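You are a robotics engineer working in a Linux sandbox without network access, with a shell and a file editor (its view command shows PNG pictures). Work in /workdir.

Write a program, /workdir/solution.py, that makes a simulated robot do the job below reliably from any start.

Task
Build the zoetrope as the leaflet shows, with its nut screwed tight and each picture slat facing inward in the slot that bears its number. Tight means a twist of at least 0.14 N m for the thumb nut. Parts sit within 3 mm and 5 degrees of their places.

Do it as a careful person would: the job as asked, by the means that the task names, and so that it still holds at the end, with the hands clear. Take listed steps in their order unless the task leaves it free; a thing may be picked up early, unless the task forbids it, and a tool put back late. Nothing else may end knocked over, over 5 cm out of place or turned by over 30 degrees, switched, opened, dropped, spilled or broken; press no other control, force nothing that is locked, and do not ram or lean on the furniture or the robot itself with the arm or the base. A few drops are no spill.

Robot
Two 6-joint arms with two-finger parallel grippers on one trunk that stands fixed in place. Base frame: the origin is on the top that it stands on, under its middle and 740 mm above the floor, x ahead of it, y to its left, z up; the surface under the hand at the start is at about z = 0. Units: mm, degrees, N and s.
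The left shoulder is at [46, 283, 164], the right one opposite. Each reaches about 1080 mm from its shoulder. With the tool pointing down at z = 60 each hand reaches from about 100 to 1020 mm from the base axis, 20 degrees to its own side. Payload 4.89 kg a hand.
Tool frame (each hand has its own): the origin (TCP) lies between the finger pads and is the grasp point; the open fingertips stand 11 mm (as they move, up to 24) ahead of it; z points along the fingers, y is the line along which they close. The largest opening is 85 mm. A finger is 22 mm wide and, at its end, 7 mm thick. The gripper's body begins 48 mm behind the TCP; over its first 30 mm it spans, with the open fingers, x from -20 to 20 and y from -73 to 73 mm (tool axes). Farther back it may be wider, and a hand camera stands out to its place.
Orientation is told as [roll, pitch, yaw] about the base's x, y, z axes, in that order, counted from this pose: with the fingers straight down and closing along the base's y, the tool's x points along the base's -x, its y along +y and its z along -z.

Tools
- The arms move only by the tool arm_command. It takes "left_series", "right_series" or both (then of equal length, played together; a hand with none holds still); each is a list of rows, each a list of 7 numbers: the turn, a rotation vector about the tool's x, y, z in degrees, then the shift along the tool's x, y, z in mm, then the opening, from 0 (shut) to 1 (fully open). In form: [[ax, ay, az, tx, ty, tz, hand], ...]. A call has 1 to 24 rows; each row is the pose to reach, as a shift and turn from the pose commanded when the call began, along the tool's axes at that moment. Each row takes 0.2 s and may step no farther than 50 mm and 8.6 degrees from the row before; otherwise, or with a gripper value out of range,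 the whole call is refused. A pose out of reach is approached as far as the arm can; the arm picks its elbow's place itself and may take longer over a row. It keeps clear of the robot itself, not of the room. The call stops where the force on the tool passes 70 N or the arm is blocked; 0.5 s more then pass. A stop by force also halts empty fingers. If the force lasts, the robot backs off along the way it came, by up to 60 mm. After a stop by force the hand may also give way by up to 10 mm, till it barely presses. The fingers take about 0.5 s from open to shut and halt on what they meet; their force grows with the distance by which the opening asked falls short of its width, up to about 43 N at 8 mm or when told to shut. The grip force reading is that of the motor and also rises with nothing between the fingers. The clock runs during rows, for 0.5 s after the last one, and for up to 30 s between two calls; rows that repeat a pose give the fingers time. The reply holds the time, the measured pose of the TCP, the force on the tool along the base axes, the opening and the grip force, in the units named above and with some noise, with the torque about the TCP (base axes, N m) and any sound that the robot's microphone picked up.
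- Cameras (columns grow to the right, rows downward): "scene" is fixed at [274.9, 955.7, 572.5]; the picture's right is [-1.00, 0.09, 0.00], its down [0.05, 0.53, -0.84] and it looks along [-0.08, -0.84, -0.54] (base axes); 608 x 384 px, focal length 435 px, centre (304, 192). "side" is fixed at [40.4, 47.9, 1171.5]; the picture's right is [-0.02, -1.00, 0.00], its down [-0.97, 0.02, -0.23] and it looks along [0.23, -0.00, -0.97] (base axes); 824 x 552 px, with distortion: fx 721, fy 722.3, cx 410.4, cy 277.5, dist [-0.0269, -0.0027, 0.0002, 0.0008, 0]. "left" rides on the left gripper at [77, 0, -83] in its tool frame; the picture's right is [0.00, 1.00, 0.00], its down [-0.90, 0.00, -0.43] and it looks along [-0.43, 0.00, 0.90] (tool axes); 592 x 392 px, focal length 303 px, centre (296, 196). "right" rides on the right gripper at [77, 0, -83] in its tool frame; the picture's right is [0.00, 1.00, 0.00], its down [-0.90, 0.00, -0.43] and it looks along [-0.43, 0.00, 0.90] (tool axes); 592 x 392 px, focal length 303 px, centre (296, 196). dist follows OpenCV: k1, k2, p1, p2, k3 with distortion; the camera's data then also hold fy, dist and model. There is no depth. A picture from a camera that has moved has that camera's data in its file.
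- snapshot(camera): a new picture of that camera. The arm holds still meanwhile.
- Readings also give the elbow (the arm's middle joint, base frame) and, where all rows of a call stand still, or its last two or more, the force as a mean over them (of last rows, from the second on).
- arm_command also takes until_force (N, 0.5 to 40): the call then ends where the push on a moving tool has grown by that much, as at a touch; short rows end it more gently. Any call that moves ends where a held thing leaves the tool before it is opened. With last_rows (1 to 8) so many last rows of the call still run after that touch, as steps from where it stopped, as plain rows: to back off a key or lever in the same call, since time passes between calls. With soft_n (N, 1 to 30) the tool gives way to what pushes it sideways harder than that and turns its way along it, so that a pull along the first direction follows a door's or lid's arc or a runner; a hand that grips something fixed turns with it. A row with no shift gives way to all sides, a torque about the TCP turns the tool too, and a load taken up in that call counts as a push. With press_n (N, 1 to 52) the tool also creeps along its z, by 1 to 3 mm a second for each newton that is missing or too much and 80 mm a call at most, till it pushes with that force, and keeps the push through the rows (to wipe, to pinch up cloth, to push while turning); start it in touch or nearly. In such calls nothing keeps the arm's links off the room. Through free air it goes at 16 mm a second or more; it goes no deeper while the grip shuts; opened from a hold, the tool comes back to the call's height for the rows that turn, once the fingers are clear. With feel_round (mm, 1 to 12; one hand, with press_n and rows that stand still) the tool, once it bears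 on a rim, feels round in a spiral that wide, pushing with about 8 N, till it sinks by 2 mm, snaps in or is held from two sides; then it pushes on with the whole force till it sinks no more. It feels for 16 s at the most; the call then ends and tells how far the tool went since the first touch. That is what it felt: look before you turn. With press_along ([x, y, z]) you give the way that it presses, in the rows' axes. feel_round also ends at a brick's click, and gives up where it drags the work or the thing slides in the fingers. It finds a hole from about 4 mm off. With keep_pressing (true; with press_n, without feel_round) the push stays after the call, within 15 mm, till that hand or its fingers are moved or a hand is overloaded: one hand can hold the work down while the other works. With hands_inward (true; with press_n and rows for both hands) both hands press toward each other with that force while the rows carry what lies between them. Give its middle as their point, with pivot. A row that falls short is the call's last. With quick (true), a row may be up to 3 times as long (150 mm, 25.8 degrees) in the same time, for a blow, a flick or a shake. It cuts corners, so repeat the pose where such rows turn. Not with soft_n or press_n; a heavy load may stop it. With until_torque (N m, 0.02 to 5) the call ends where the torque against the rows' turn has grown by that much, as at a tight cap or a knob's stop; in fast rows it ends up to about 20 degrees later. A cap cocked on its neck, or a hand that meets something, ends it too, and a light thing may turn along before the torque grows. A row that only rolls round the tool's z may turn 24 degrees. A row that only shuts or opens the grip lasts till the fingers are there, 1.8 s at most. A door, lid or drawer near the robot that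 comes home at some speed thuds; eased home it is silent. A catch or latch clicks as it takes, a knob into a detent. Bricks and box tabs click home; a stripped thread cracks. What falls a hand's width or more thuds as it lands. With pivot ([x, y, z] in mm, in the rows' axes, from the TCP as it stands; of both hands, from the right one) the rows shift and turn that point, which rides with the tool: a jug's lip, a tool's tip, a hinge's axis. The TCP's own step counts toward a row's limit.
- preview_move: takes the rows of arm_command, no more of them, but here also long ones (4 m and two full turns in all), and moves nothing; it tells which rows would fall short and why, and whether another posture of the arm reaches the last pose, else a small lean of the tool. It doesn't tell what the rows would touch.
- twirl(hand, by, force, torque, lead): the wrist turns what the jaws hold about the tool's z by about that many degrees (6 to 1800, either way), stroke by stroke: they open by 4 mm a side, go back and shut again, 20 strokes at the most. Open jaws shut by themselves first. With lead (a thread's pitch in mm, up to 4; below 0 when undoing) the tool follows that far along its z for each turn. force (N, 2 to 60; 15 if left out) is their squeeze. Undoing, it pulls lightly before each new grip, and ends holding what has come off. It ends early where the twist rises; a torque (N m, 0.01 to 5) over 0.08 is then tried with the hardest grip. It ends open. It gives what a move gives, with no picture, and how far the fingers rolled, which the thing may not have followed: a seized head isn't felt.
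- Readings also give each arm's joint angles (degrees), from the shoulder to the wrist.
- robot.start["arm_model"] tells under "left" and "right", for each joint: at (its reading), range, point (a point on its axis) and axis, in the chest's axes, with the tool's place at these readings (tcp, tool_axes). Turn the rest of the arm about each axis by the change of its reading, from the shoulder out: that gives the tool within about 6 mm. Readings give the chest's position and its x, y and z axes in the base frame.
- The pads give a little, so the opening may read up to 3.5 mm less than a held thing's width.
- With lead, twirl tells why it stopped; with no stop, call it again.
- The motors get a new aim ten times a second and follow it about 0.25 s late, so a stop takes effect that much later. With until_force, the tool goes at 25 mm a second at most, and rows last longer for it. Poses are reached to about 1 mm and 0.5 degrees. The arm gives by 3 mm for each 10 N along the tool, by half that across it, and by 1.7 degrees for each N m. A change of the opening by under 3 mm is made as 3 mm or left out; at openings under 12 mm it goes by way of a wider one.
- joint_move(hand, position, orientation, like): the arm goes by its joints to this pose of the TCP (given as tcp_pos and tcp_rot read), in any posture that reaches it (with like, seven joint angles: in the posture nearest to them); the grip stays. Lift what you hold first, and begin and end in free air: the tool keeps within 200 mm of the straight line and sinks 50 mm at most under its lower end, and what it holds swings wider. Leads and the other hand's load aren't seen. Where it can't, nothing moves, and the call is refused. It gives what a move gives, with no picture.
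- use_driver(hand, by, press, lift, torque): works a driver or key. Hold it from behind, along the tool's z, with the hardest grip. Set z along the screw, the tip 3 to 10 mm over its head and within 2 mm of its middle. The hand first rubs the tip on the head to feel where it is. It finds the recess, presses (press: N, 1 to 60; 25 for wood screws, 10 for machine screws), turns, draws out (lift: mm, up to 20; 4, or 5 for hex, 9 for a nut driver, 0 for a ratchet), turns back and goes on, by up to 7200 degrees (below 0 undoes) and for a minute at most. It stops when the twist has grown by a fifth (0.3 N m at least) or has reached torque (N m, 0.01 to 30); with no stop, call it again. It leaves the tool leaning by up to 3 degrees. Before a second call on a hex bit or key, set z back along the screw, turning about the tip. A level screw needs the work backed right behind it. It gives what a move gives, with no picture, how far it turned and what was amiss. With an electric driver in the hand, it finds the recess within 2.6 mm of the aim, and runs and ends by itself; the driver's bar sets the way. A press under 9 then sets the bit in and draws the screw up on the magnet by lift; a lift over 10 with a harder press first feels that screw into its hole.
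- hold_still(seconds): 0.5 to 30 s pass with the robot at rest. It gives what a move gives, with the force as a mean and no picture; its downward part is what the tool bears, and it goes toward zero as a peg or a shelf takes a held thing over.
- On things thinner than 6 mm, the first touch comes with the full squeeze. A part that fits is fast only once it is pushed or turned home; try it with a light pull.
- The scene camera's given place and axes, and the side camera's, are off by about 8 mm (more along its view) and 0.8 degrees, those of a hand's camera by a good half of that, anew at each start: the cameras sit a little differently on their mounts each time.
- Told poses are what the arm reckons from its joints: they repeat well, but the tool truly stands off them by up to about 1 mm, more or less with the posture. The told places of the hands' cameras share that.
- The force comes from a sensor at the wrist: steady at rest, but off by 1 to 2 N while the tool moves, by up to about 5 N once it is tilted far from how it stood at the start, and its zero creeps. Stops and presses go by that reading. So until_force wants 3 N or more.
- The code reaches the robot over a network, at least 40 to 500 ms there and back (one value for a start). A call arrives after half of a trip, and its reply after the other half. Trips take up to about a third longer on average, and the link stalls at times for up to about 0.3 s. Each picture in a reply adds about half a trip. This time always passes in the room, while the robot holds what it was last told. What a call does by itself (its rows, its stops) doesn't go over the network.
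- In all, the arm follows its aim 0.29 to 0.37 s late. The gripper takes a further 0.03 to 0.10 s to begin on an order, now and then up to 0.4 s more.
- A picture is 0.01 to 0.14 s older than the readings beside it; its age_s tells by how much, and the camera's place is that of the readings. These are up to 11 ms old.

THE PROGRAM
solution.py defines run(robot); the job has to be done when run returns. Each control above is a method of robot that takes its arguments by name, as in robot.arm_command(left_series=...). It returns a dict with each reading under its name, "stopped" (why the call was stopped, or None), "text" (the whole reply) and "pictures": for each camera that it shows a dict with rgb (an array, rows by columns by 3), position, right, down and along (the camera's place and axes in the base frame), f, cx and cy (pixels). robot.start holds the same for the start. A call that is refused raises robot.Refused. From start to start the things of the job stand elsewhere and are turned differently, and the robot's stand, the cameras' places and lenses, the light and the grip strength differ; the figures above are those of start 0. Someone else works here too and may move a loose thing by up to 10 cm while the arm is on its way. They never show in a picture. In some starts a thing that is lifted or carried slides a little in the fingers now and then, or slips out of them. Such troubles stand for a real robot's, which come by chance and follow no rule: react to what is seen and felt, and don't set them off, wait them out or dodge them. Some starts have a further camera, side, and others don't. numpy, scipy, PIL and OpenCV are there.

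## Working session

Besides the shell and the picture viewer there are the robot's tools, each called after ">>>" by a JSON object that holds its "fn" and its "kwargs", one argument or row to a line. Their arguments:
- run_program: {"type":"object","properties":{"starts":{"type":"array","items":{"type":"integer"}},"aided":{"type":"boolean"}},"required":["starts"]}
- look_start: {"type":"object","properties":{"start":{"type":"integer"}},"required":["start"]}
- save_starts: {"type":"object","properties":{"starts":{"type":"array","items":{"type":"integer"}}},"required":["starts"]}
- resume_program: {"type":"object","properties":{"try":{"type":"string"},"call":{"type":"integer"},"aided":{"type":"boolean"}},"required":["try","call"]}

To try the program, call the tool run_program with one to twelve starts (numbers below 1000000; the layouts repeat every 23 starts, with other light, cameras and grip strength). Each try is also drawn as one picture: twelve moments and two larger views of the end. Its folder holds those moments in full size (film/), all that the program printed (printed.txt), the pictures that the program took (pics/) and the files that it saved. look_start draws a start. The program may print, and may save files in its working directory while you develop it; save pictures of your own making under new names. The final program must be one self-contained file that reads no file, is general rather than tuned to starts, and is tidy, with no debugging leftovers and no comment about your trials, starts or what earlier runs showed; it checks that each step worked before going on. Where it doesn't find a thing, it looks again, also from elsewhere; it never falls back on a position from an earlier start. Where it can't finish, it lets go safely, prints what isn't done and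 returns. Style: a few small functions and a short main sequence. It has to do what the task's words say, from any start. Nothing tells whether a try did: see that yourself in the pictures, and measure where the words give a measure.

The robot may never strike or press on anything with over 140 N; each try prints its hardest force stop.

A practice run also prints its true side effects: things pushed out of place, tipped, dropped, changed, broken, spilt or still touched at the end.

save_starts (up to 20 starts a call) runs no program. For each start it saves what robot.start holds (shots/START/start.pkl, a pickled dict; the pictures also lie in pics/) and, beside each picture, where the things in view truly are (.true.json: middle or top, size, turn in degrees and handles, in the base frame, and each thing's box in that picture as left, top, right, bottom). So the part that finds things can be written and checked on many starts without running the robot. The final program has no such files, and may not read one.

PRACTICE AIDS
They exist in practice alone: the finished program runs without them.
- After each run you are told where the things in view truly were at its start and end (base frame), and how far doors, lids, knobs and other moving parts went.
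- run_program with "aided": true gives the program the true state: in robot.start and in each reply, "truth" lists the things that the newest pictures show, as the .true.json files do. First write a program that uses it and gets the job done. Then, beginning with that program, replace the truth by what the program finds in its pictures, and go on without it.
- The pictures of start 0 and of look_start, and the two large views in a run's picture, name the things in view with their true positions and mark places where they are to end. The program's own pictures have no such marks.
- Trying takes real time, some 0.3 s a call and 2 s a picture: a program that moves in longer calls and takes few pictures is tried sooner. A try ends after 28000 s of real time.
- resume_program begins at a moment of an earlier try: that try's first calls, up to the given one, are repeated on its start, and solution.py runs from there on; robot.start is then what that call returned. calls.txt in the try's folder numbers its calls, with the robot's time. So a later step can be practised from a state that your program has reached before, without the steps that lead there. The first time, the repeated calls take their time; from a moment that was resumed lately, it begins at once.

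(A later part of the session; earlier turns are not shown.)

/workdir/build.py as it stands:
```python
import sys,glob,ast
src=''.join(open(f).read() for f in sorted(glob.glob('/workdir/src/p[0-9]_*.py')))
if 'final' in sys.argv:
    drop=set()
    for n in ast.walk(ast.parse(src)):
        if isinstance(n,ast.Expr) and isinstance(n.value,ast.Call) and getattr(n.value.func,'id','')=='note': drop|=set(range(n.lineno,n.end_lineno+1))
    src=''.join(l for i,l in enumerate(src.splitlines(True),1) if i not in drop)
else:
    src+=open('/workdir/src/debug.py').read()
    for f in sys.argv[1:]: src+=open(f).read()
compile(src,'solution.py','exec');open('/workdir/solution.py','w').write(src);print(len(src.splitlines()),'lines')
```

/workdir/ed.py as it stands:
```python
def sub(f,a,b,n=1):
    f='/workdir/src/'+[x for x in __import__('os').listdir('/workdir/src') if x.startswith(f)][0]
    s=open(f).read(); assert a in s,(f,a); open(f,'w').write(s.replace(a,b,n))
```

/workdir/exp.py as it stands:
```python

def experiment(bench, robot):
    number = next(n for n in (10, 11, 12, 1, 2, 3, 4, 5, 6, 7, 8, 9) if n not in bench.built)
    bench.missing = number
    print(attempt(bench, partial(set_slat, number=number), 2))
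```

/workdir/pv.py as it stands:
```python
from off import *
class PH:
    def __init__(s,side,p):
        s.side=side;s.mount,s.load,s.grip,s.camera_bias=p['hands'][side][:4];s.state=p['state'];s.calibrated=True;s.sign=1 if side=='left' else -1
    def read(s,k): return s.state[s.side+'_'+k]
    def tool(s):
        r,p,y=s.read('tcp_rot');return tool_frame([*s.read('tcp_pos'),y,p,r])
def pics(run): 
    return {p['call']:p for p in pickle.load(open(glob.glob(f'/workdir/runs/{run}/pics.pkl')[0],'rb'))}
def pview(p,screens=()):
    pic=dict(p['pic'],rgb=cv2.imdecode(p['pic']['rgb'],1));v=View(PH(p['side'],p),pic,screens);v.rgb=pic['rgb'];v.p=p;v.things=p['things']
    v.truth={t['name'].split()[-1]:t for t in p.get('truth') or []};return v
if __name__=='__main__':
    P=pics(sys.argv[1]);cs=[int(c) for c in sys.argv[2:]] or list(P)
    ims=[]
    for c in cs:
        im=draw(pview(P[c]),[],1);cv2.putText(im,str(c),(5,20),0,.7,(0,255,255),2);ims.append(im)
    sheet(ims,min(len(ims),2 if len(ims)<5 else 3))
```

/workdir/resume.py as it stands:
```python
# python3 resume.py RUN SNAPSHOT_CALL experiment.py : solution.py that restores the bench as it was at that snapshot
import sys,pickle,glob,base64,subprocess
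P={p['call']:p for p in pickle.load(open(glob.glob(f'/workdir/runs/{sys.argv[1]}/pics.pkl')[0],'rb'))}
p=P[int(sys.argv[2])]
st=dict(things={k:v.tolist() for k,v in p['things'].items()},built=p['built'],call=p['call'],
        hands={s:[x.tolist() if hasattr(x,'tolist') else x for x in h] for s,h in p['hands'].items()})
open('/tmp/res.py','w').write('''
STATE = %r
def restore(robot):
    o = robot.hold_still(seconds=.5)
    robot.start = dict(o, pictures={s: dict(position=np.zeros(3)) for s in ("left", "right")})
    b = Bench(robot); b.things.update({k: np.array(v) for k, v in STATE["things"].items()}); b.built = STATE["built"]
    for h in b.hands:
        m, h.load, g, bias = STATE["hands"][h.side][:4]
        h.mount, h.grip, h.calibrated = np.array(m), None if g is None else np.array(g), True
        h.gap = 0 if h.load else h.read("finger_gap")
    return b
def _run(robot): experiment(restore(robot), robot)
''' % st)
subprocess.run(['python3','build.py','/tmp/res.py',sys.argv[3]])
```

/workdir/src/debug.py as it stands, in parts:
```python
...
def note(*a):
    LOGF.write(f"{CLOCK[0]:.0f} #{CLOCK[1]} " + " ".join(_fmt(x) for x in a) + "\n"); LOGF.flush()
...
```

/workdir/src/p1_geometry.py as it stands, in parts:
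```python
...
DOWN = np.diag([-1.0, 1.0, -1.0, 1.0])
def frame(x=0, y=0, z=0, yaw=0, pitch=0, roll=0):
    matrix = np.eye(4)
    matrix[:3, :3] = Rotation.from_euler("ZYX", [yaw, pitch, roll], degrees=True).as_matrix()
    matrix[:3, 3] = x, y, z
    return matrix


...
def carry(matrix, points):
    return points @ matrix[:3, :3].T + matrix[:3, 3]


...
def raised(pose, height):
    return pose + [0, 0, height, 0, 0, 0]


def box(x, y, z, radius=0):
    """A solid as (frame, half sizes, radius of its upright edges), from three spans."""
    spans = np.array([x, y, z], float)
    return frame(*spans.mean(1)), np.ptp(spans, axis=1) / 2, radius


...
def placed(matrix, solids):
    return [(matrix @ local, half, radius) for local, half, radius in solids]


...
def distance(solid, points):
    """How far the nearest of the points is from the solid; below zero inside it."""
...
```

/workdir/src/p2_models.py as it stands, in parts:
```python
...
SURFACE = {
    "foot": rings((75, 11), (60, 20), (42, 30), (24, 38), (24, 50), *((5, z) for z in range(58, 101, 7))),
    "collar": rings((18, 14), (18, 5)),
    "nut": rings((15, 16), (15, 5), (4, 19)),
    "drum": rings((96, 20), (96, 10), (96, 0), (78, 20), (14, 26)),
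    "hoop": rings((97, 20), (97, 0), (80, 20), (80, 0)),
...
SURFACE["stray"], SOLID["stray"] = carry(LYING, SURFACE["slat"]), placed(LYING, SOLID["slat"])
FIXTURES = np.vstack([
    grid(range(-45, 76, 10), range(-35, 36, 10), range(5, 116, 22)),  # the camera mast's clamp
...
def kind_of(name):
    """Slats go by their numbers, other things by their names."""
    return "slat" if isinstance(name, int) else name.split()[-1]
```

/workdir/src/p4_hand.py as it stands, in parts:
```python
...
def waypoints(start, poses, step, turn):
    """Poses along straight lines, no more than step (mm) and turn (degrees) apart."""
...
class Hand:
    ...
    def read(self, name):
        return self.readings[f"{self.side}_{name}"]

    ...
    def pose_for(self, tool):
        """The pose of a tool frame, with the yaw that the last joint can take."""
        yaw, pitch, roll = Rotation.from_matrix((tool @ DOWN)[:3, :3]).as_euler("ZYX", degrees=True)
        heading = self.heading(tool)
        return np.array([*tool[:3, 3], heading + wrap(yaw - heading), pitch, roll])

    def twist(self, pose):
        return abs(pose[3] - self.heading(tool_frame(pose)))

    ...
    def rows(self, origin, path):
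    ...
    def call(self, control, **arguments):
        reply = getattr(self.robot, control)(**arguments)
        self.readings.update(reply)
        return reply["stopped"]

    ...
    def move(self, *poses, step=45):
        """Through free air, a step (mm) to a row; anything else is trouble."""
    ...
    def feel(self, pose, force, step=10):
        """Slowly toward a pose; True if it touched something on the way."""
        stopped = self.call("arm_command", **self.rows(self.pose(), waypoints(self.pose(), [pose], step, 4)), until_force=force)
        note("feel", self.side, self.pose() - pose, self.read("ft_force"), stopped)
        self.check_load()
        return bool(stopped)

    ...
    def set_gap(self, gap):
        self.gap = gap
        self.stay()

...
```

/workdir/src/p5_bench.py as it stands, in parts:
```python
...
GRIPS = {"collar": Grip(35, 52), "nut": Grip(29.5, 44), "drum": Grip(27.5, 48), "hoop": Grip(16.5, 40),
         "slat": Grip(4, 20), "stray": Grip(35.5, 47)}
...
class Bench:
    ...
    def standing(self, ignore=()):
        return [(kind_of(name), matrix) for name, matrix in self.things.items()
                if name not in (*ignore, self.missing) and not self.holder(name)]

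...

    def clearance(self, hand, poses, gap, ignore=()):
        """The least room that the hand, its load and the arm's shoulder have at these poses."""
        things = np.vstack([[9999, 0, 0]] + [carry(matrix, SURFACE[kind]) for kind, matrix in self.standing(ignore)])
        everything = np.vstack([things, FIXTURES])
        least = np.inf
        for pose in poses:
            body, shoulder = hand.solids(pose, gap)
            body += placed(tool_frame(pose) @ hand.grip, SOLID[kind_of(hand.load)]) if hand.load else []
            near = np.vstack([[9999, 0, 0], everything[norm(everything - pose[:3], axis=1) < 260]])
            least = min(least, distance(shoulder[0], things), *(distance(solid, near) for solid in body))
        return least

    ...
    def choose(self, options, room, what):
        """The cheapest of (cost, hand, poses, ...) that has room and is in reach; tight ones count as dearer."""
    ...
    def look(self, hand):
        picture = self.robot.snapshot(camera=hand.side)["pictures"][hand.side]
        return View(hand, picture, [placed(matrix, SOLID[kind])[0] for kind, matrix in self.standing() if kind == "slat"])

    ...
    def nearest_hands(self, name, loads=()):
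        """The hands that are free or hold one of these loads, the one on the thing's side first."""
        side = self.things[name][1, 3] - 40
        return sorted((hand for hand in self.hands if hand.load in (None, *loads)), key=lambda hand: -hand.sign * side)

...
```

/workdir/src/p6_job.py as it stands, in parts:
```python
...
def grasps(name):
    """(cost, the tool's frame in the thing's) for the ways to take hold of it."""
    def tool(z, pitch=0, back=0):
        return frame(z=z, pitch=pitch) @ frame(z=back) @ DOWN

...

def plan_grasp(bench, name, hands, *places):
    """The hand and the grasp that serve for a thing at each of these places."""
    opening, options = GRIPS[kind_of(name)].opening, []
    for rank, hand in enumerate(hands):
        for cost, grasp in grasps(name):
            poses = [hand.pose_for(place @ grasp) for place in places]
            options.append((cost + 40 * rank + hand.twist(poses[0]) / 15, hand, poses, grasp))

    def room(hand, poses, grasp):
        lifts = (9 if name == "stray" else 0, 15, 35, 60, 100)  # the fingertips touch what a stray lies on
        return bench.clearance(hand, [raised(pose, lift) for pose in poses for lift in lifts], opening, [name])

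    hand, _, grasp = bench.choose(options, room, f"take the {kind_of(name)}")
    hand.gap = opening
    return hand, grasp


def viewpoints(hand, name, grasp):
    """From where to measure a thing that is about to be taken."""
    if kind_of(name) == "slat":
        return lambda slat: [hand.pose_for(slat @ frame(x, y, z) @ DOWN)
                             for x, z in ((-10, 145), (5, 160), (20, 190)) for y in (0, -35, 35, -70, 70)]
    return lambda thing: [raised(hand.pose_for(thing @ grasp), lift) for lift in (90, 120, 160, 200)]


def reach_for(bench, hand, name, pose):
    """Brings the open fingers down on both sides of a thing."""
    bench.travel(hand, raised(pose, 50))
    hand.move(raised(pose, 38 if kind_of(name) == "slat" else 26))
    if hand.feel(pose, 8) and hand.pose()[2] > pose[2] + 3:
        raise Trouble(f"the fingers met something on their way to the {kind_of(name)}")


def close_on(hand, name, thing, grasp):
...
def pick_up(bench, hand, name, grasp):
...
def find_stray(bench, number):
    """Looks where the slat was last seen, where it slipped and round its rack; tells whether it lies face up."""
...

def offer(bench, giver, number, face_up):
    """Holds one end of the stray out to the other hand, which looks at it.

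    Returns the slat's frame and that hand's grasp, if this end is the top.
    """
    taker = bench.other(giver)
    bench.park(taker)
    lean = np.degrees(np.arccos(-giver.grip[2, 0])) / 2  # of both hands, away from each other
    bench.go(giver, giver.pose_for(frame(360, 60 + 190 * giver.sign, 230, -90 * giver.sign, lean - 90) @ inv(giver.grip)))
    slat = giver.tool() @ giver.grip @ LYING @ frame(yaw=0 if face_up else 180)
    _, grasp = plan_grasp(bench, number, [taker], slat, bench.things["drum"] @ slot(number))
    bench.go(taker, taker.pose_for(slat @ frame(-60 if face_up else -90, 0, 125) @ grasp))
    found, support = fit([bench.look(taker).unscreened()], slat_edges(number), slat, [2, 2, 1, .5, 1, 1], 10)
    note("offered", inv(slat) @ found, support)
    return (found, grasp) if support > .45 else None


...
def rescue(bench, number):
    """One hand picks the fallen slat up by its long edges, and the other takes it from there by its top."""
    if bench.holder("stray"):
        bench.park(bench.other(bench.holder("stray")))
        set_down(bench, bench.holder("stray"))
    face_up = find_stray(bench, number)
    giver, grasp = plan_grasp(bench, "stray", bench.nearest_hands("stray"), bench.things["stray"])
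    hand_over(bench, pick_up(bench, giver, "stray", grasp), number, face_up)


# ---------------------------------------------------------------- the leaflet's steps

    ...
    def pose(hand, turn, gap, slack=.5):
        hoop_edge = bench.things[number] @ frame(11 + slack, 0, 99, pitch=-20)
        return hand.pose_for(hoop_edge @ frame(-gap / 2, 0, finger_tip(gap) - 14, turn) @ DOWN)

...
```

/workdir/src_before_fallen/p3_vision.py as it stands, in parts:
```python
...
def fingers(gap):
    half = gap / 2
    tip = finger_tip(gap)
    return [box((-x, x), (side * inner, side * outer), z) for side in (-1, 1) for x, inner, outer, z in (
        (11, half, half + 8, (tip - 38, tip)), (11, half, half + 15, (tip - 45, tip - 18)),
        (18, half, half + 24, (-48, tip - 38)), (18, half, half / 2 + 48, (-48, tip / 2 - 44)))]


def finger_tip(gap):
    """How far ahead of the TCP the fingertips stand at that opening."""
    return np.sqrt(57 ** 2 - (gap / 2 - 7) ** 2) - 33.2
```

View /workdir/v/a.png

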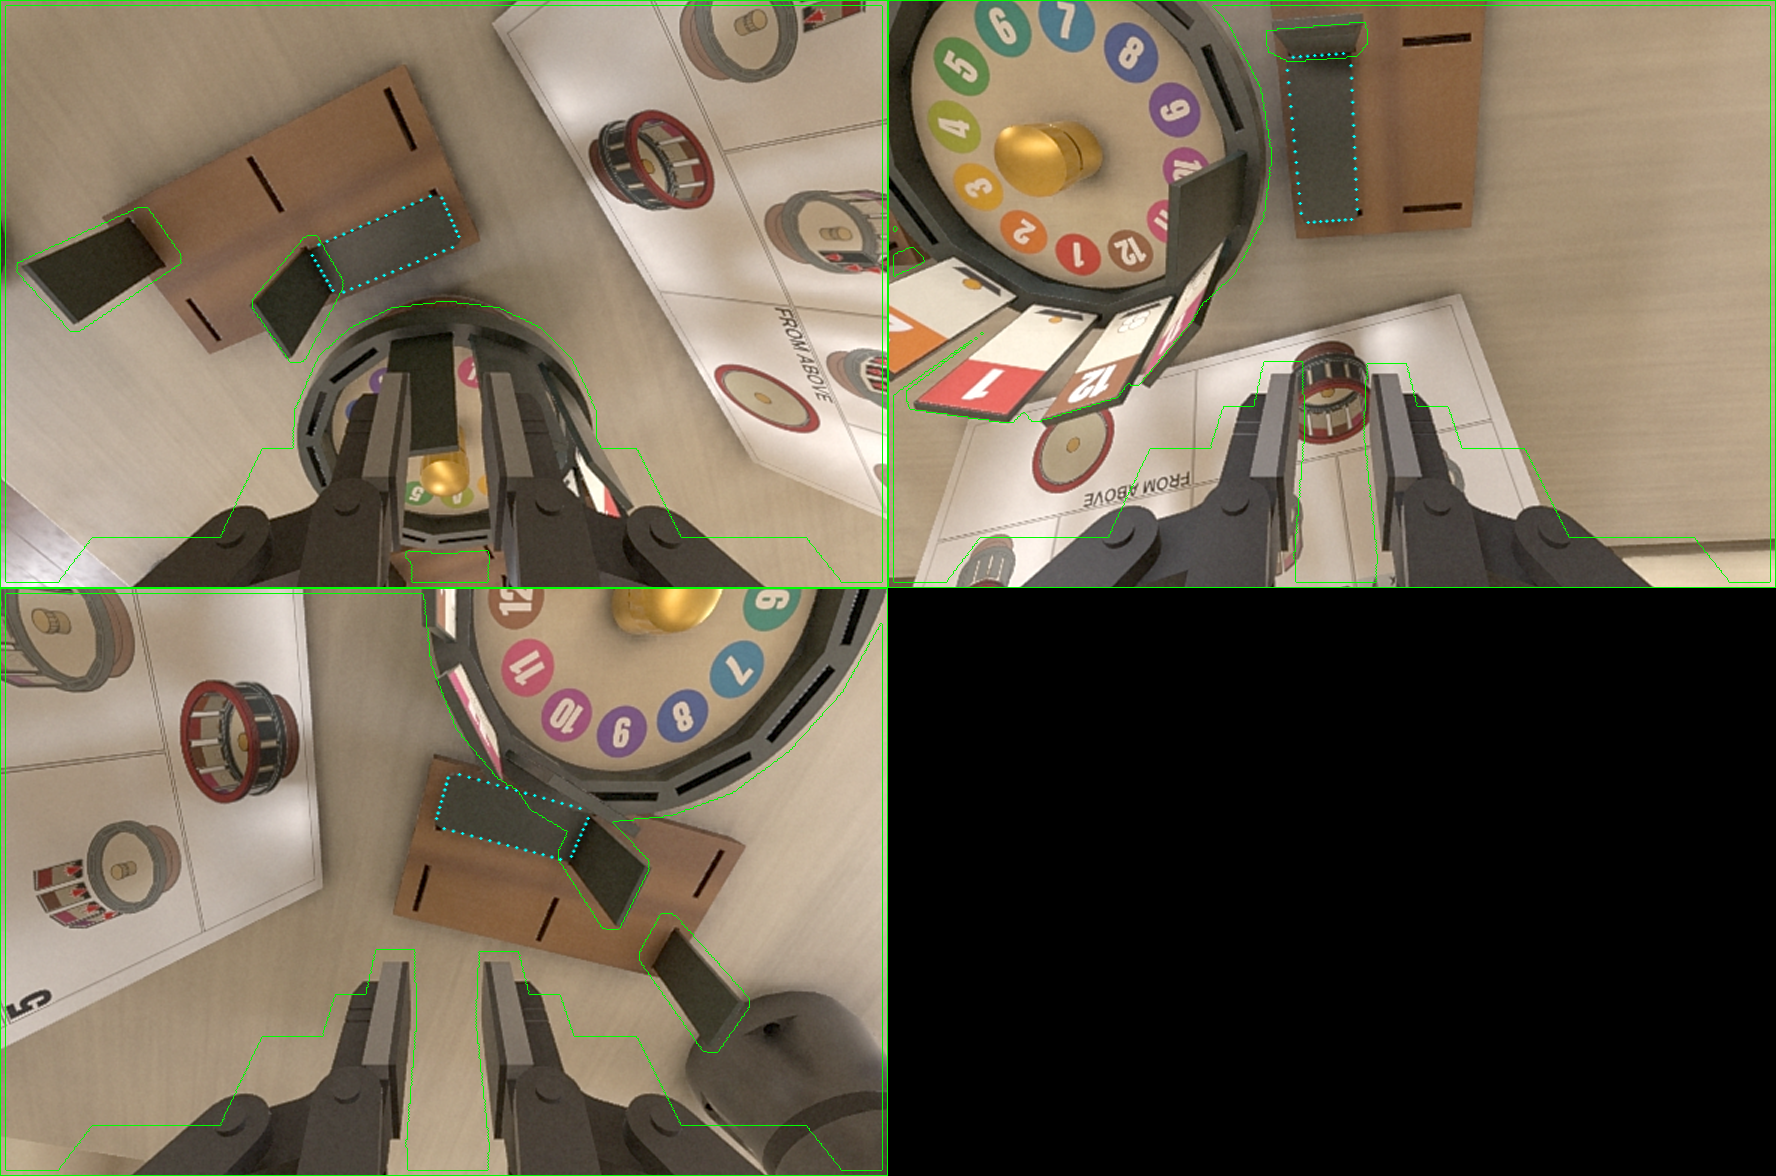

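```bash
cd /workdir && export OMP_NUM_THREADS=1 && python3 - <<'E'
from ed import sub
sub('p5','''    def clearance(self, hand, poses, gap, ignore=()):
        """The least room that the hand, its load and the arm's shoulder have at these poses."""
        things = np.vstack([[9999, 0, 0]] + [carry(matrix, SURFACE[kind]) for kind, matrix in self.standing(ignore)])
''','''    def surfaces(self, ignore=()):
        return np.vstack([[9999, 0, 0]] + [carry(matrix, SURFACE[kind]) for kind, matrix in self.standing(ignore)])

    def clearance(self, hand, poses, gap, ignore=()):
        """The least room that the hand, its load and the arm's shoulder have at these poses."""
        things = self.surfaces(ignore)
''')
s=open('src/p6_job.py').read()
a=s.index('def plan_grasp');b=s.index('def viewpoints')
s=s[:a]+'''def room_to_grasp(bench, name, hand, poses):
    lifts = (9 if name == "stray" else 0, 15, 35, 60, 100)  # the fingertips touch what a stray lies on
    return bench.clearance(hand, [raised(pose, lift) for pose in poses for lift in lifts], GRIPS[kind_of(name)].opening, [name])


def plan_grasp(bench, name, hands, *places):
    """The hand and the grasp that serve for a thing at each of these places."""
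    options = []
    for rank, hand in enumerate(hands):
        for cost, grasp in grasps(name):
            poses = [hand.pose_for(place @ grasp) for place in places]
            options.append((cost + 40 * rank + hand.twist(poses[0]) / 15, hand, poses, grasp))
    hand, _, grasp = bench.choose(options, lambda hand, poses, _: room_to_grasp(bench, name, hand, poses), f"take the {kind_of(name)}")
    hand.gap = GRIPS[kind_of(name)].opening
    return hand, grasp


'''+s[b:]
open('src/p6_job.py','w').write(s)
sub('p6','''def offer(bench''','''def room_to_pinch(bench, hand, stray):
    poses = [hand.pose_for(stray @ grasp) for _, grasp in grasps("stray")]
    return max(room_to_grasp(bench, "stray", hand, [pose]) for pose in poses if hand.twist(pose) < 166)


def ways_out(bench, hand):
    """The shifts by which the stray can slide to where there is room to pinch it."""
    stray, things = bench.things["stray"], np.vstack([bench.surfaces(["stray"]), FIXTURES])
    for reach, turn in product((30, 60, 90), range(0, 360, 30)):
        shift = reach * frame(yaw=turn)[:3, 0]
        rooms = [distance(placed(frame(*shift * k / 6) @ stray, [STRAY_SWEEP])[0], things) for k in range(7)]
        if min(rooms) > min(rooms[0], 2) - 1 and room_to_pinch(bench, hand, frame(*shift) @ stray) > 7:
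            yield shift


def drag_out(bench, hand):
    """Slides the stray out of a tight spot, under the tips of the shut fingers."""
    top = carry(bench.things["stray"], np.array([0, 0, 3]))
    starts = [hand.pose_for(frame(*top, yaw, pitch) @ frame(-11 * (pitch > 0), 0, finger_tip(0)) @ DOWN)
              for yaw in range(0, 360, 15) for pitch in (0, 20, 40)]
    options = [(norm(shift) / 3 + start[4] / 2 + hand.twist(start) / 15, hand, [start, start + [*shift, 0, 0, 0]])
               for shift in ways_out(bench, hand) for start in starts]
    _, (start, end) = bench.choose(options, lambda hand, poses: bench.clearance(
        hand, [raised(pose, lift) for pose in (*poses, np.mean(poses, 0)) for lift in (6, 40, 80)], 0, ["stray"]), "free the slat")
    hand.gap = 0
    reach_for(bench, hand, "stray", start)
    path = waypoints(hand.pose(), [hand.pose() + end - start], 6, 8)
    hand.call("arm_command", **hand.rows(hand.pose(), path), press_n=5, press_along=(-hand.tool()[2, :3]).tolist())
    note("dragged", end - start, hand.pose() - end, hand.read("ft_force"))
    bench.things["stray"] = frame(*(end - start)[:3]) @ bench.things["stray"]
    hand.move(raised(hand.pose(), 55))


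def offer(bench''')
sub('p6','''    face_up = find_stray(bench, number)
    giver, grasp''','''    face_up = find_stray(bench, number)
    near = bench.nearest_hands("stray")[0]
    if room_to_pinch(bench, near, bench.things["stray"]) < 4:
        drag_out(bench, near)
        face_up = find_stray(bench, number)
    giver, grasp''')
sub('p2','''FIXTURES = np.vstack([''','''STRAY_SWEEP = box((-47.5, 47.5), (-18, 18), (4, 26))  # what stands in here stops a sliding stray
FIXTURES = np.vstack([''')
E
python3 resume.py 028_start100 269 exp.py
```

```text
1424 lines
```

>>> {"fn": "resume_program", "kwargs": {
  "try": "028_start100",
  "call": 269,
  "aided": true
}}

```text
start 100: the program ran to its end; ended at 647 s after 50 calls; force stops 1, the hardest at 70 N; side effects: none; picture: runs/030_start100/film.png
truly, at the start (base frame, mm): zoetrope foot middle [354.0, 140.0, 50.0], turned -103.0 degrees; steel collar middle [183.0, 82.0, 7.0], turned -92.0 degrees; slotted drum middle [275.0, 514.0, 13.0], turned -106.0 degrees; picture slat middle [315.0, -46.0, 53.0], turned -90.0 degrees; picture slat middle [220.0, 266.0, 53.0], turned -90.0 degrees; picture slat middle [410.0, 266.0, 53.0], turned -90.0 degrees; picture slat middle [220.0, -46.0, 53.0], turned -90.0 degrees; picture slat middle [315.0, 266.0, 53.0], turned -90.0 degrees; picture slat middle [410.0, -46.0, 53.0], turned -90.0 degrees; picture slat middle [220.0, 330.0, 53.0], turned -90.0 degrees; picture slat middle [315.0, -110.0, 53.0], turned -90.0 degrees; picture slat middle [410.0, -110.0, 53.0], turned -90.0 degrees; picture slat middle [315.0, 330.0, 53.0], turned -90.0 degrees; picture slat middle [220.0, -110.0, 53.0], turned -90.0 degrees; picture slat middle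 [410.0, 330.0, 53.0], turned -90.0 degrees; red hoop middle [318.0, -291.0, 10.0], turned -101.0 degrees
truly, at the end (base frame, mm): zoetrope foot middle [354.0, 139.0, 50.0], turned -103.0 degrees; slotted drum middle [354.0, 139.0, 77.0], turned -105.0 degrees; picture slat middle [438.0, 116.0, 118.0], turned -105.0 degrees; picture slat middle [412.0, 80.0, 117.0], turned -135.0 degrees; picture slat middle [342.0, 310.0, 21.0], turned -91.0 degrees; picture slat middle [220.0, -46.0, 53.0], turned -90.0 degrees; picture slat middle [313.0, 266.0, 53.0], turned -90.0 degrees; picture slat middle [410.0, -46.0, 53.0], turned -90.0 degrees; picture slat middle [220.0, 330.0, 53.0], turned -90.0 degrees; picture slat middle [315.0, -110.0, 53.0], turned -90.0 degrees; picture slat middle [410.0, -110.0, 53.0], turned -90.0 degrees; picture slat middle [375.0, 219.0, 117.0], turned -15.0 degrees; picture slat middle [417.0, 201.0, 117.0], turned -45.0 degrees; picture slat middle [440.0, 162.0, 117.0], turned -75.0 degrees; red hoop middle [318.0, -291.0, 10.0], turned -101.0 degrees; thumb nut middle [354.0, 139.0, 100.0], turned 12.0 degrees
the fingers met something on their way to the stray
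the fingers missed the stray
the fingers missed the stray
```

```bash
cd /workdir && export OMP_NUM_THREADS=1 && grep -v "stray -\?[0-9]* \(True\|False\)" runs/030_start100/log.txt | cut -c1-220 | head -60
```

```text
552 #2 chose get a view left [409.8 266.2 230.0 -114.3 0.00 0.00] cost 0 room 56.7
556 #5 chose get a view left [409.8 266.2 230.0 -4.32 0.00 0.00] cost 0 room 51.0
561 #8 chose get a view left [409.8 266.2 230.0 105.7 0.00 0.00] cost 0 room 51.6
565 #11 chose free the slat left [370.5 267.0 46.2 30.0 40.0 -0.00] cost 56.0 room 7.18
583 #14 feel left [-0.13 0.80 1.84 0.00 0.20 -0.20] [0.00 -0.40 5.70] None
586 #15 dragged [0.00 60.0 0.00 0.00 0.00 0.00] [-0.13 -0.40 1.74 -0.20 0.20 0.00] [-0.40 -4.20 6.80]
587 #17 chose get a view left [364.8 323.7 230.0 -103.7 0.00 0.00] cost 0 room 78.8
594 #21 chose get a view left [364.8 323.7 230.0 6.27 0.00 0.00] cost 0 room 78.8
598 #24 chose get a view left [364.8 323.7 230.0 116.3 0.00 0.00] cost 0 room 78.8
602 #27 chose take the stray left [364.8 308.8 40.0 -1.05 0.13 -0.22] cost 14.1 room 7.39
614 #30 feel left [0.21 -0.05 4.10 -0.05 -0.03 0.22] [0.50 -0.10 1.70] stopped in row 3 (left hand): the force on the tool changed by as much as was asked; the commanded pose now lies on the row's line, as far along as t
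614 #32 TROUBLE the fingers met something on their way to the stray None [0 0]
617 #33 feel left [-0.30 0.10 -0.20 0.00 -0.10 -0.60] [-0.30 0.00 0.10] None
617 #34 chose get a view left [364.7 308.7 230.0 -106.9 0.00 0.00] cost 0 room 79.9
622 #37 chose get a view left [364.7 308.7 230.0 3.15 0.00 0.00] cost 0 room 64.9
626 #40 chose get a view left [364.7 308.7 230.0 113.1 0.00 0.00] cost 0 room 74.6
630 #43 chose take the stray left [342.1 330.4 39.9 0.19 0.14 -2.90] cost 18.3 room 6.13
643 #46 feel left [-0.36 0.08 1.51 -0.09 0.26 0.00] [-0.60 -0.30 1.80] stopped in row 3 (left hand): the force on the tool changed by as much as was asked; the commanded pose now lies on the row's line, as far along as t
644 #47 reply arm_command [stops so far: 1, the hardest at 70 N stopped in row 1 (left hand): the force on the tool passed its limit at 70 N (the readings are from after the stop); the commanded pose is now the measured 
644 #47 closed stray 0.00 21.8 [0.40 0.00 0.20]
646 #48 reply arm_command [stops so far: 1, the hardest at 70 N]
646 #50 TROUBLE the fingers missed the stray None [0 0]
646 #50 END cpu 21.4
```

```bash
cd /workdir && export OMP_NUM_THREADS=1 && grep "stray -\?[0-9]* False" runs/030_start100/log.txt | cut -c1-220; python3 pv.py 030_start100 19 23 26 31 36 49;  python3 - <<'E'
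from pv import *
P=pics('030_start100')
for c,p in P.items():
    print(c,[(t['centre'],t['yaw'],t['tilt']) for t in p['truth'] if 'slat' in t['name'] and t['centre'][2]<50], p['state']['left_tcp_pos'],p['state']['left_finger_gap'])
E
grep -n "" runs/030_start100/calls.txt | tail -24 | cut -c1-250
```

```text
565 #10 stray 0 False <[364.8 263.7 18.2 -0.50 -0.38 -0.44]> 0.97
565 #10 stray 0 False <[364.8 263.7 18.2 -0.50 -0.38 -0.44]> 0.97
565 #10 stray 0 False <[364.9 263.7 18.2 -0.49 -0.43 -0.30]> 0.97
602 #26 stray 0 False <[364.7 308.7 18.3 -1.05 0.13 -0.22]> 0.89
602 #26 stray 0 False <[364.7 308.7 18.3 -1.05 0.13 -0.22]> 0.89
602 #26 stray 0 False <[364.7 308.7 18.3 -1.05 0.13 -0.22]> 0.89
630 #42 stray 0 False <[342.0 329.3 18.2 0.19 0.14 -2.90]> 0.98
630 #42 stray 0 False <[342.0 329.3 18.2 0.18 0.13 -2.72]> 0.98
630 #42 stray 0 False <[342.0 329.3 18.2 0.17 0.08 -2.75]> 0.98
4 [([366.0, 264.0, 21.0], -90.0, 90)] [410.4, 265.8, 229.8] 20.0
7 [([366.0, 264.0, 21.0], -90.0, 90)] [409.2, 266.2, 229.8] 20.0
10 [([366.0, 264.0, 21.0], -90.0, 90)] [409.4, 266.1, 230.4] 20.0
20 [([365.0, 309.0, 21.0], -91.0, 90)] [364.8, 323.4, 229.7] 0.0
23 [([365.0, 309.0, 21.0], -91.0, 90)] [364.7, 323.3, 230.1] 0.0
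26 [([365.0, 309.0, 21.0], -91.0, 90)] [364.6, 324.3, 230.0] 0.0
31 [([343.0, 329.0, 21.0], -90.0, 90)] [365.0, 308.7, 44.1] 46.8
32 [([343.0, 329.0, 21.0], -90.0, 90)] [365.0, 308.7, 44.1] 46.8
36 [([343.0, 329.0, 21.0], -90.0, 90)] [364.6, 308.6, 229.8] 46.8
39 [([343.0, 329.0, 21.0], -90.0, 90)] [364.7, 308.7, 230.3] 46.8
42 [([343.0, 329.0, 21.0], -90.0, 90)] [364.7, 308.7, 229.7] 46.8
49 [([342.0, 310.0, 21.0], -91.0, 90)] [341.5, 330.5, 46.6] 47.2
50 [([342.0, 310.0, 21.0], -91.0, 90)] [341.5, 330.5, 46.6] 47.2
296:296 606.9 s preview_move
297:297 611.5 s arm_command
298:298 612.5 s arm_command
299:299 614.5 s arm_command
300:300 614.6 s snapshot
301:301 614.9 s snapshot
302:302 617.4 s arm_command
303:303 617.6 s preview_move
304:304 621.8 s arm_command
305:305 622.0 s snapshot
306:306 622.2 s preview_move
307:307 625.8 s arm_command
308:308 626.0 s snapshot
309:309 626.3 s preview_move
310:310 629.9 s arm_command
311:311 630.1 s snapshot
312:312 635.6 s preview_move
313:313 640.0 s arm_command
314:314 641.0 s arm_command
315:315 643.0 s arm_command
316:316 644.3 s arm_command
317:317 646.0 s arm_command
318:318 646.2 s snapshot
319:319 646.5 s snapshotTraceback (most recent call last):
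  File "/workdir/pv.py", line 17, in <module>
    im=draw(pview(P[c]),[],1);cv2.putText(im,str(c),(5,20),0,.7,(0,255,255),2);ims.append(im)
                  ~^^^
KeyError: 19
```

View /workdir/v/a.png

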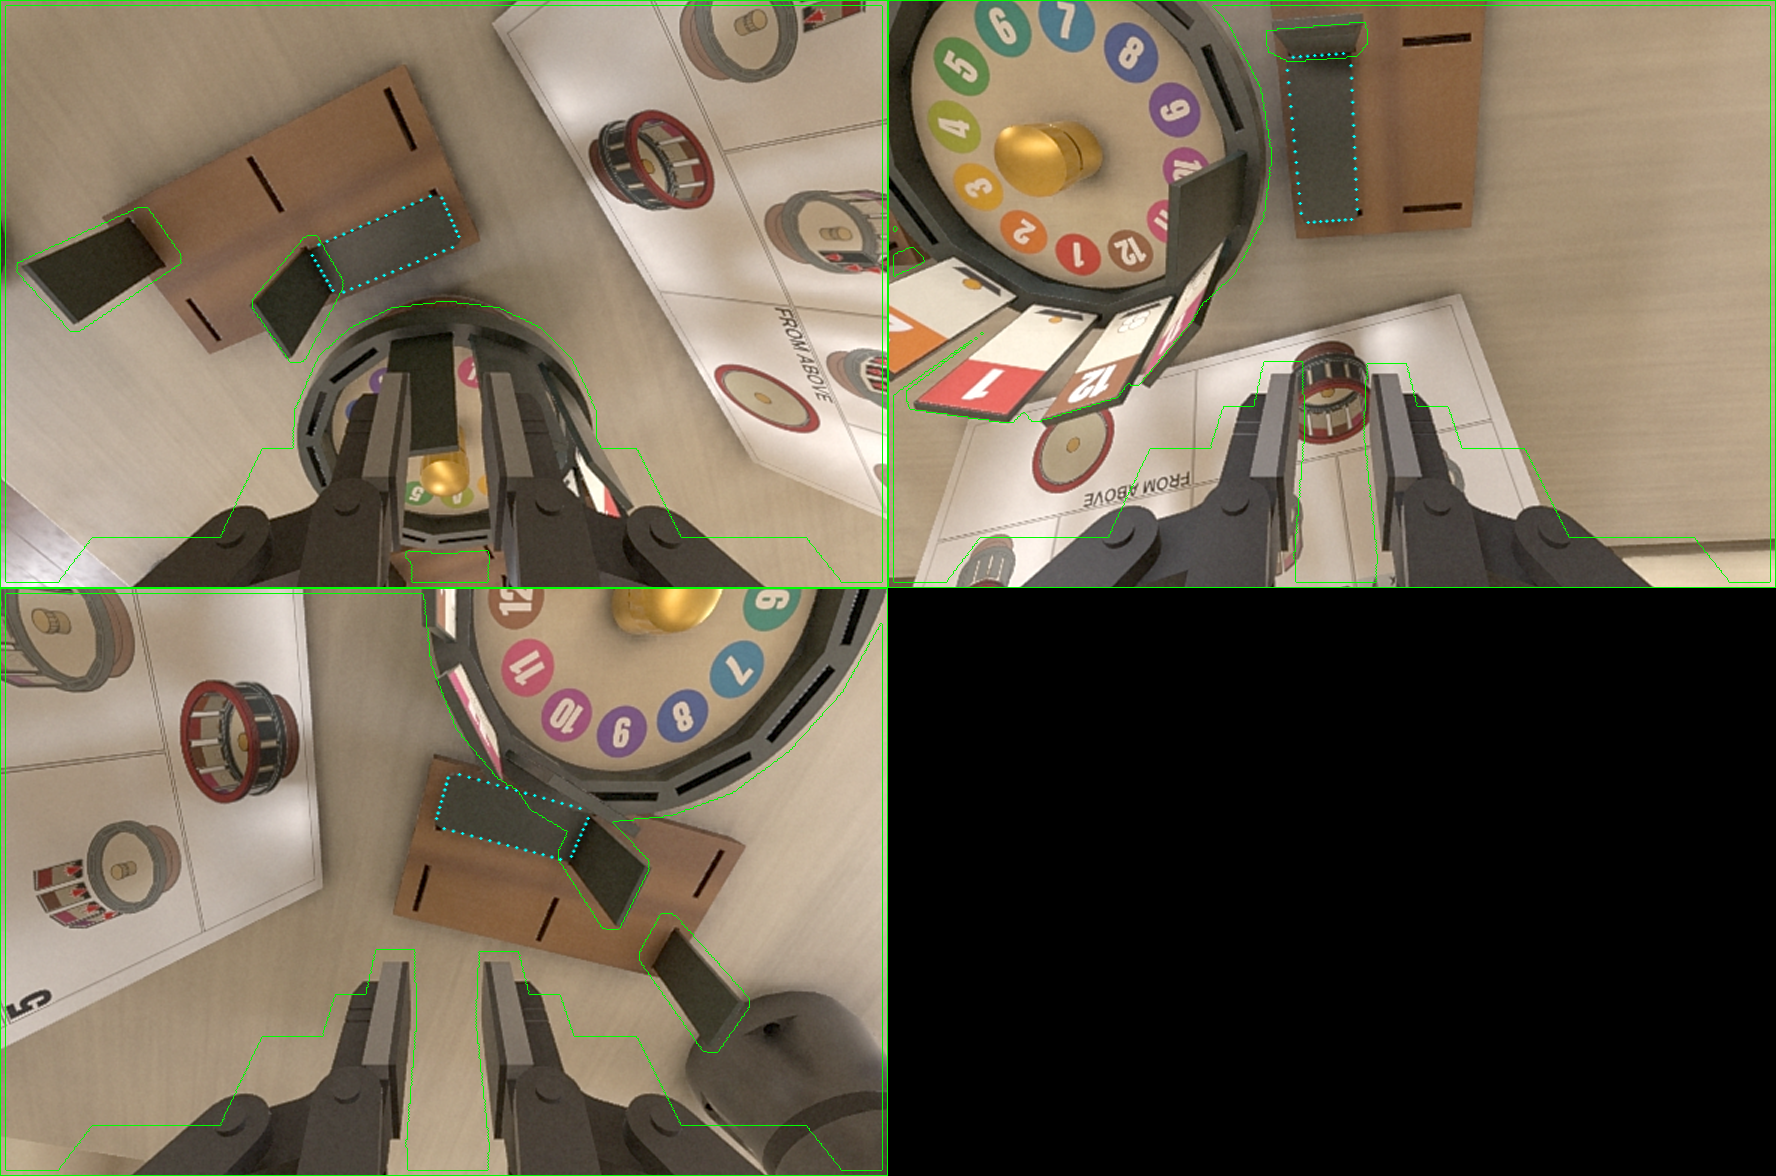

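```bash
cd /workdir && export OMP_NUM_THREADS=1 && python3 - <<'E'
from ed import sub
sub('p6','''def close_on(hand, name, thing, grasp):
    hand.set_gap(0)
''','''def close_on(hand, name, thing, grasp):
    hand.set_gap(27 if name == "stray" else 0)
''')
sub('p6','''def pick_up(bench, hand, name, grasp):
    reach_for(bench, hand, name, hand.pose_for(bench.things[name] @ grasp))
    close_on(hand, name, bench.things[name], grasp)
    note("pic", bench.look(hand) and "closed")
    hand.move(raised(hand.pose(), 55))
    note("pic", bench.look(hand) and "lifted")
    return hand
''','''def pick_up(bench, hand, name, grasp):
    reach_for(bench, hand, name, hand.pose_for(bench.things[name] @ grasp))
    if name == "stray":
        hand.move(raised(hand.pose(), 2.2))  # the fingertips reach further as they shut
    note("before closing", hand.pose(), hand.read("ft_force"))
    close_on(hand, name, bench.things[name], grasp)
    note("pic", bench.look(hand) and "closed")
    hand.move(raised(hand.pose(), 55))
    note("pic", bench.look(hand) and "lifted")
    return hand
''')
sub('p6','''tool(11 * np.sin(np.radians(pitch)) - 1, pitch, finger_tip(36))''','''tool(11 * np.sin(np.radians(pitch)) - 2.5, pitch, finger_tip(47))''')
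sub('p6','''    if hand.feel(pose, 8) and hand.pose()[2] > pose[2] + 3:''','''    if hand.feel(pose, 8) and hand.pose()[2] > pose[2] + (5.5 if name == "stray" else 3):''')
sub('p6','''                bench.things["stray"], face_up = seen
                return face_up''','''                stray, face_up = seen
                roll = np.degrees(stray[2, 1])  # a slat is too narrow to show a small one
                bench.things["stray"] = stray @ frame(roll=-roll if abs(roll) < 7 else 0)
                return face_up''')
E
python3 resume.py 028_start97 316 exp.py
```

```text
1429 lines
```

>>> {"fn": "resume_program", "kwargs": {
  "try": "028_start97",
  "call": 316,
  "aided": true
}}

```text
start 97: the program ran to its end; ended at 770 s after 40 calls; force stops 0; side effects: none; picture: runs/031_start97/film.png
truly, at the start (base frame, mm): zoetrope foot middle [331.0, 78.0, 50.0], turned -99.0 degrees; steel collar middle [140.0, 112.0, 7.0], turned -86.0 degrees; slotted drum middle [421.0, 515.0, 13.0], turned -94.0 degrees; picture slat middle [315.0, -46.0, 53.0], turned -90.0 degrees; picture slat middle [220.0, 266.0, 53.0], turned -90.0 degrees; picture slat middle [410.0, 266.0, 53.0], turned -90.0 degrees; picture slat middle [220.0, -46.0, 53.0], turned -90.0 degrees; picture slat middle [315.0, 266.0, 53.0], turned -90.0 degrees; picture slat middle [410.0, -46.0, 53.0], turned -90.0 degrees; picture slat middle [220.0, 330.0, 53.0], turned -90.0 degrees; picture slat middle [315.0, -110.0, 53.0], turned -90.0 degrees; picture slat middle [410.0, -110.0, 53.0], turned -90.0 degrees; picture slat middle [315.0, 330.0, 53.0], turned -90.0 degrees; picture slat middle [220.0, -110.0, 53.0], turned -90.0 degrees; picture slat middle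 [410.0, 330.0, 53.0], turned -90.0 degrees; red hoop middle [237.0, -264.0, 10.0], turned -101.0 degrees
truly, at the end (base frame, mm): zoetrope foot middle [331.0, 78.0, 50.0], turned -98.0 degrees; steel collar middle [331.0, 78.0, 57.0], turned -87.0 degrees; slotted drum middle [331.0, 78.0, 77.0], turned -91.0 degrees; picture slat middle [420.0, 76.0, 117.0], turned -91.0 degrees; picture slat middle [402.0, 35.0, 117.0], turned -121.0 degrees; picture slat middle [371.0, 5.0, 117.0], turned -151.0 degrees; picture slat middle [330.0, -8.0, 118.0], turned 179.0 degrees; picture slat middle [332.0, 262.0, 21.0], turned -105.0 degrees; picture slat middle [410.0, -46.0, 53.0], turned -90.0 degrees; picture slat middle [220.0, 330.0, 53.0], turned -90.0 degrees; picture slat middle [315.0, -110.0, 53.0], turned -90.0 degrees; picture slat middle [410.0, -110.0, 53.0], turned -90.0 degrees; picture slat middle [332.0, 167.0, 117.0], turned -1.0 degrees; picture slat middle [373.0, 149.0, 117.0], turned -31.0 degrees; picture slat middle [406.0, 120.0, 118.0], turned -61.0 degrees; red hoop middle [237.0, -264.0, 10.0], turned -101.0 degrees
the fingers met something on their way to the stray
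the stray slipped out of the fingers
the stray slipped out of the fingers
```

```bash
cd /workdir && export OMP_NUM_THREADS=1 && cat runs/031_start97/log.txt | cut -c1-220 | head -70
```

```text
696 #2 chose get a view left [315.0 266.0 230.0 -115.9 0.00 0.00] cost 0 room 92.1
701 #5 chose get a view left [315.0 266.0 230.0 -5.89 0.00 0.00] cost 0 room 91.0
705 #8 chose get a view left [315.0 266.0 230.0 104.1 0.00 0.00] cost 0 room 95.5
710 #10 stray 0 False <[331.7 287.7 18.0 91.1 -1.73 -6.00]> 0.59
710 #10 stray 0 True <[333.7 287.5 18.8 93.6 -1.09 -1.13]> 0.71
710 #10 stray 0 False <[331.7 287.6 18.1 91.1 -1.73 -5.85]> 0.60
710 #10 stray 0 True <[333.7 287.5 18.8 93.6 -1.06 -1.13]> 0.70
710 #10 stray 0 False <[331.8 351.9 10.8 89.4 14.2 -7.93]> 0.42
710 #10 stray 0 True <[333.7 287.5 18.8 93.6 -1.08 -1.15]> 0.70
710 #11 chose take the stray left [333.7 287.1 37.6 -86.4 1.09 0.00] cost 23.4 room 6.09
726 #15 feel left [0.97 -0.32 6.86 0.20 0.21 0.40] [-1.30 -1.00 2.10] stopped in row 3 (left hand): the force on the tool changed by as much as was asked; the commanded pose now lies on the row's line, as far along as th
726 #17 TROUBLE the fingers met something on their way to the stray None [0 0]
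730 #18 feel left [-0.50 0.50 -0.10 0.00 0.10 -0.20] [-0.40 -0.50 -0.40] None
730 #19 chose get a view left [333.7 287.5 230.0 -112.1 0.00 0.00] cost 0 room 91.4
733 #22 chose get a view left [333.7 287.5 230.0 -2.09 0.00 0.00] cost 0 room 91.4
738 #25 chose get a view left [333.7 287.5 230.0 107.9 0.00 0.00] cost 0 room 91.4
742 #27 stray 0 False <[370.5 300.2 18.2 95.8 -1.39 -3.59]> 0.64
742 #27 stray 0 True <[370.6 300.2 18.4 95.6 -1.02 -1.13]> 0.73
742 #27 stray 0 False <[360.4 298.4 15.9 110.0 4.86 -38.0]> 0.21
742 #27 stray 0 True <[370.6 300.2 18.4 95.6 -0.98 -1.14]> 0.73
742 #27 stray 0 False <[370.5 300.2 18.2 95.8 -1.38 -3.59]> 0.64
742 #27 stray 0 True <[370.6 300.2 18.4 95.6 -1.00 -1.15]> 0.73
742 #28 chose take the stray left [370.6 299.8 37.2 -84.4 1.02 0.00] cost 24.7 room 5.64
760 #32 feel left [0.56 -0.43 3.68 0.10 -0.12 0.10] [-0.80 -0.20 0.70] stopped in row 3 (left hand): the force on the tool changed by as much as was asked; the commanded pose now lies on the row's line, as far along as t
761 #33 before closing [371.1 299.5 42.7 -84.3 0.90 0.20] [-0.20 -0.10 -0.30]
763 #34 closed stray 35.9 24.9 [-0.40 0.00 -0.10]
763 #35 truth-in-hand!! stray [-0.16 -0.13 -0.63] tilt 90 0.92 at [371.1 299.5 42.7] gap 35.9
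763 #35 pic closed
764 #36 truth-in-hand!! stray [-0.18 0.17 -0.93] tilt 90 0.92 at [370.8 299.5 97.4] gap 35.9
764 #37 truth-in-hand!! stray [-0.18 0.17 -0.93] tilt 90 0.92 at [370.8 299.5 97.4] gap 35.9
764 #37 pic lifted
769 #38 truth-in-hand!! stray [-26.2 -121.1 107.1] tilt 5 21.0 at [366.3 284.8 247.5] gap 27.5
769 #38 reply arm_command [heard: thud stopped in row 17 (left hand): the held thing left the tool; the commanded pose is now the measured one]
769 #40 TROUBLE the stray slipped out of the fingers None [0 0]
769 #40 END cpu 11.6
```

```bash
cd /workdir && export OMP_NUM_THREADS=1 && cat > exp2.py <<'E'

def experiment(bench, robot):
    hand = bench.left
    hand.gap = 27
    for k in range(3):
        robot.hold_still(seconds=3); bench.look(hand)
    p = hand.pose()
    for k in range(1, 7):
        hand.move(p + [0, 0, 20 * k, 0, 7.5 * k, 0]); bench.look(hand)
    for k in range(3):
        robot.hold_still(seconds=3); bench.look(hand)
E
python3 resume.py 031_start97 37 exp2.py; grep -n snapshot runs/031_start97/calls.txt | tail -4
```

```text
1435 lines
351:351 762.9 s snapshot
353:353 764.7 s snapshot
355:355 769.5 s snapshot
356:356 769.9 s snapshot
```

>>> {"fn": "resume_program", "kwargs": {
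  "try": "031_start97",
  "call": 353,
  "aided": true
}}

```text
start 97: the program ran to its end; ended at 802 s after 25 calls; force stops 0; side effects: zt slat5 is still touched; picture: runs/032_start97/film.png
truly, at the start (base frame, mm): zoetrope foot middle [331.0, 78.0, 50.0], turned -99.0 degrees; steel collar middle [140.0, 112.0, 7.0], turned -86.0 degrees; slotted drum middle [421.0, 515.0, 13.0], turned -94.0 degrees; picture slat middle [315.0, -46.0, 53.0], turned -90.0 degrees; picture slat middle [220.0, 266.0, 53.0], turned -90.0 degrees; picture slat middle [410.0, 266.0, 53.0], turned -90.0 degrees; picture slat middle [220.0, -46.0, 53.0], turned -90.0 degrees; picture slat middle [315.0, 266.0, 53.0], turned -90.0 degrees; picture slat middle [410.0, -46.0, 53.0], turned -90.0 degrees; picture slat middle [220.0, 330.0, 53.0], turned -90.0 degrees; picture slat middle [315.0, -110.0, 53.0], turned -90.0 degrees; picture slat middle [410.0, -110.0, 53.0], turned -90.0 degrees; picture slat middle [315.0, 330.0, 53.0], turned -90.0 degrees; picture slat middle [220.0, -110.0, 53.0], turned -90.0 degrees; picture slat middle [410.0, 330.0, 53.0], turned -90.0 degrees; red hoop middle [237.0, -264.0, 10.0], turned -101.0 degrees
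truly, at the end (base frame, mm): zoetrope foot middle [331.0, 78.0, 50.0], turned -98.0 degrees; slotted drum middle [331.0, 78.0, 77.0], turned -91.0 degrees; picture slat middle [420.0, 76.0, 117.0], turned -91.0 degrees; picture slat middle [402.0, 35.0, 117.0], turned -121.0 degrees; picture slat middle [371.0, 5.0, 117.0], turned -151.0 degrees; picture slat middle [330.0, -8.0, 118.0], turned 179.0 degrees; picture slat middle [369.0, 315.0, 202.0], turned 6.0 degrees; picture slat middle [410.0, -46.0, 53.0], turned -90.0 degrees; picture slat middle [220.0, 330.0, 53.0], turned -90.0 degrees; picture slat middle [315.0, -110.0, 53.0], turned -90.0 degrees; picture slat middle [410.0, -110.0, 53.0], turned -90.0 degrees; picture slat middle [332.0, 167.0, 117.0], turned -1.0 degrees; picture slat middle [373.0, 149.0, 117.0], turned -31.0 degrees; picture slat middle [406.0, 120.0, 118.0], turned -61.0 degrees; red hoop middle [237.0, -264.0, 10.0], turned -101.0 degrees; thumb nut middle [331.0, 78.0, 100.0], turned 8.0 degrees
```

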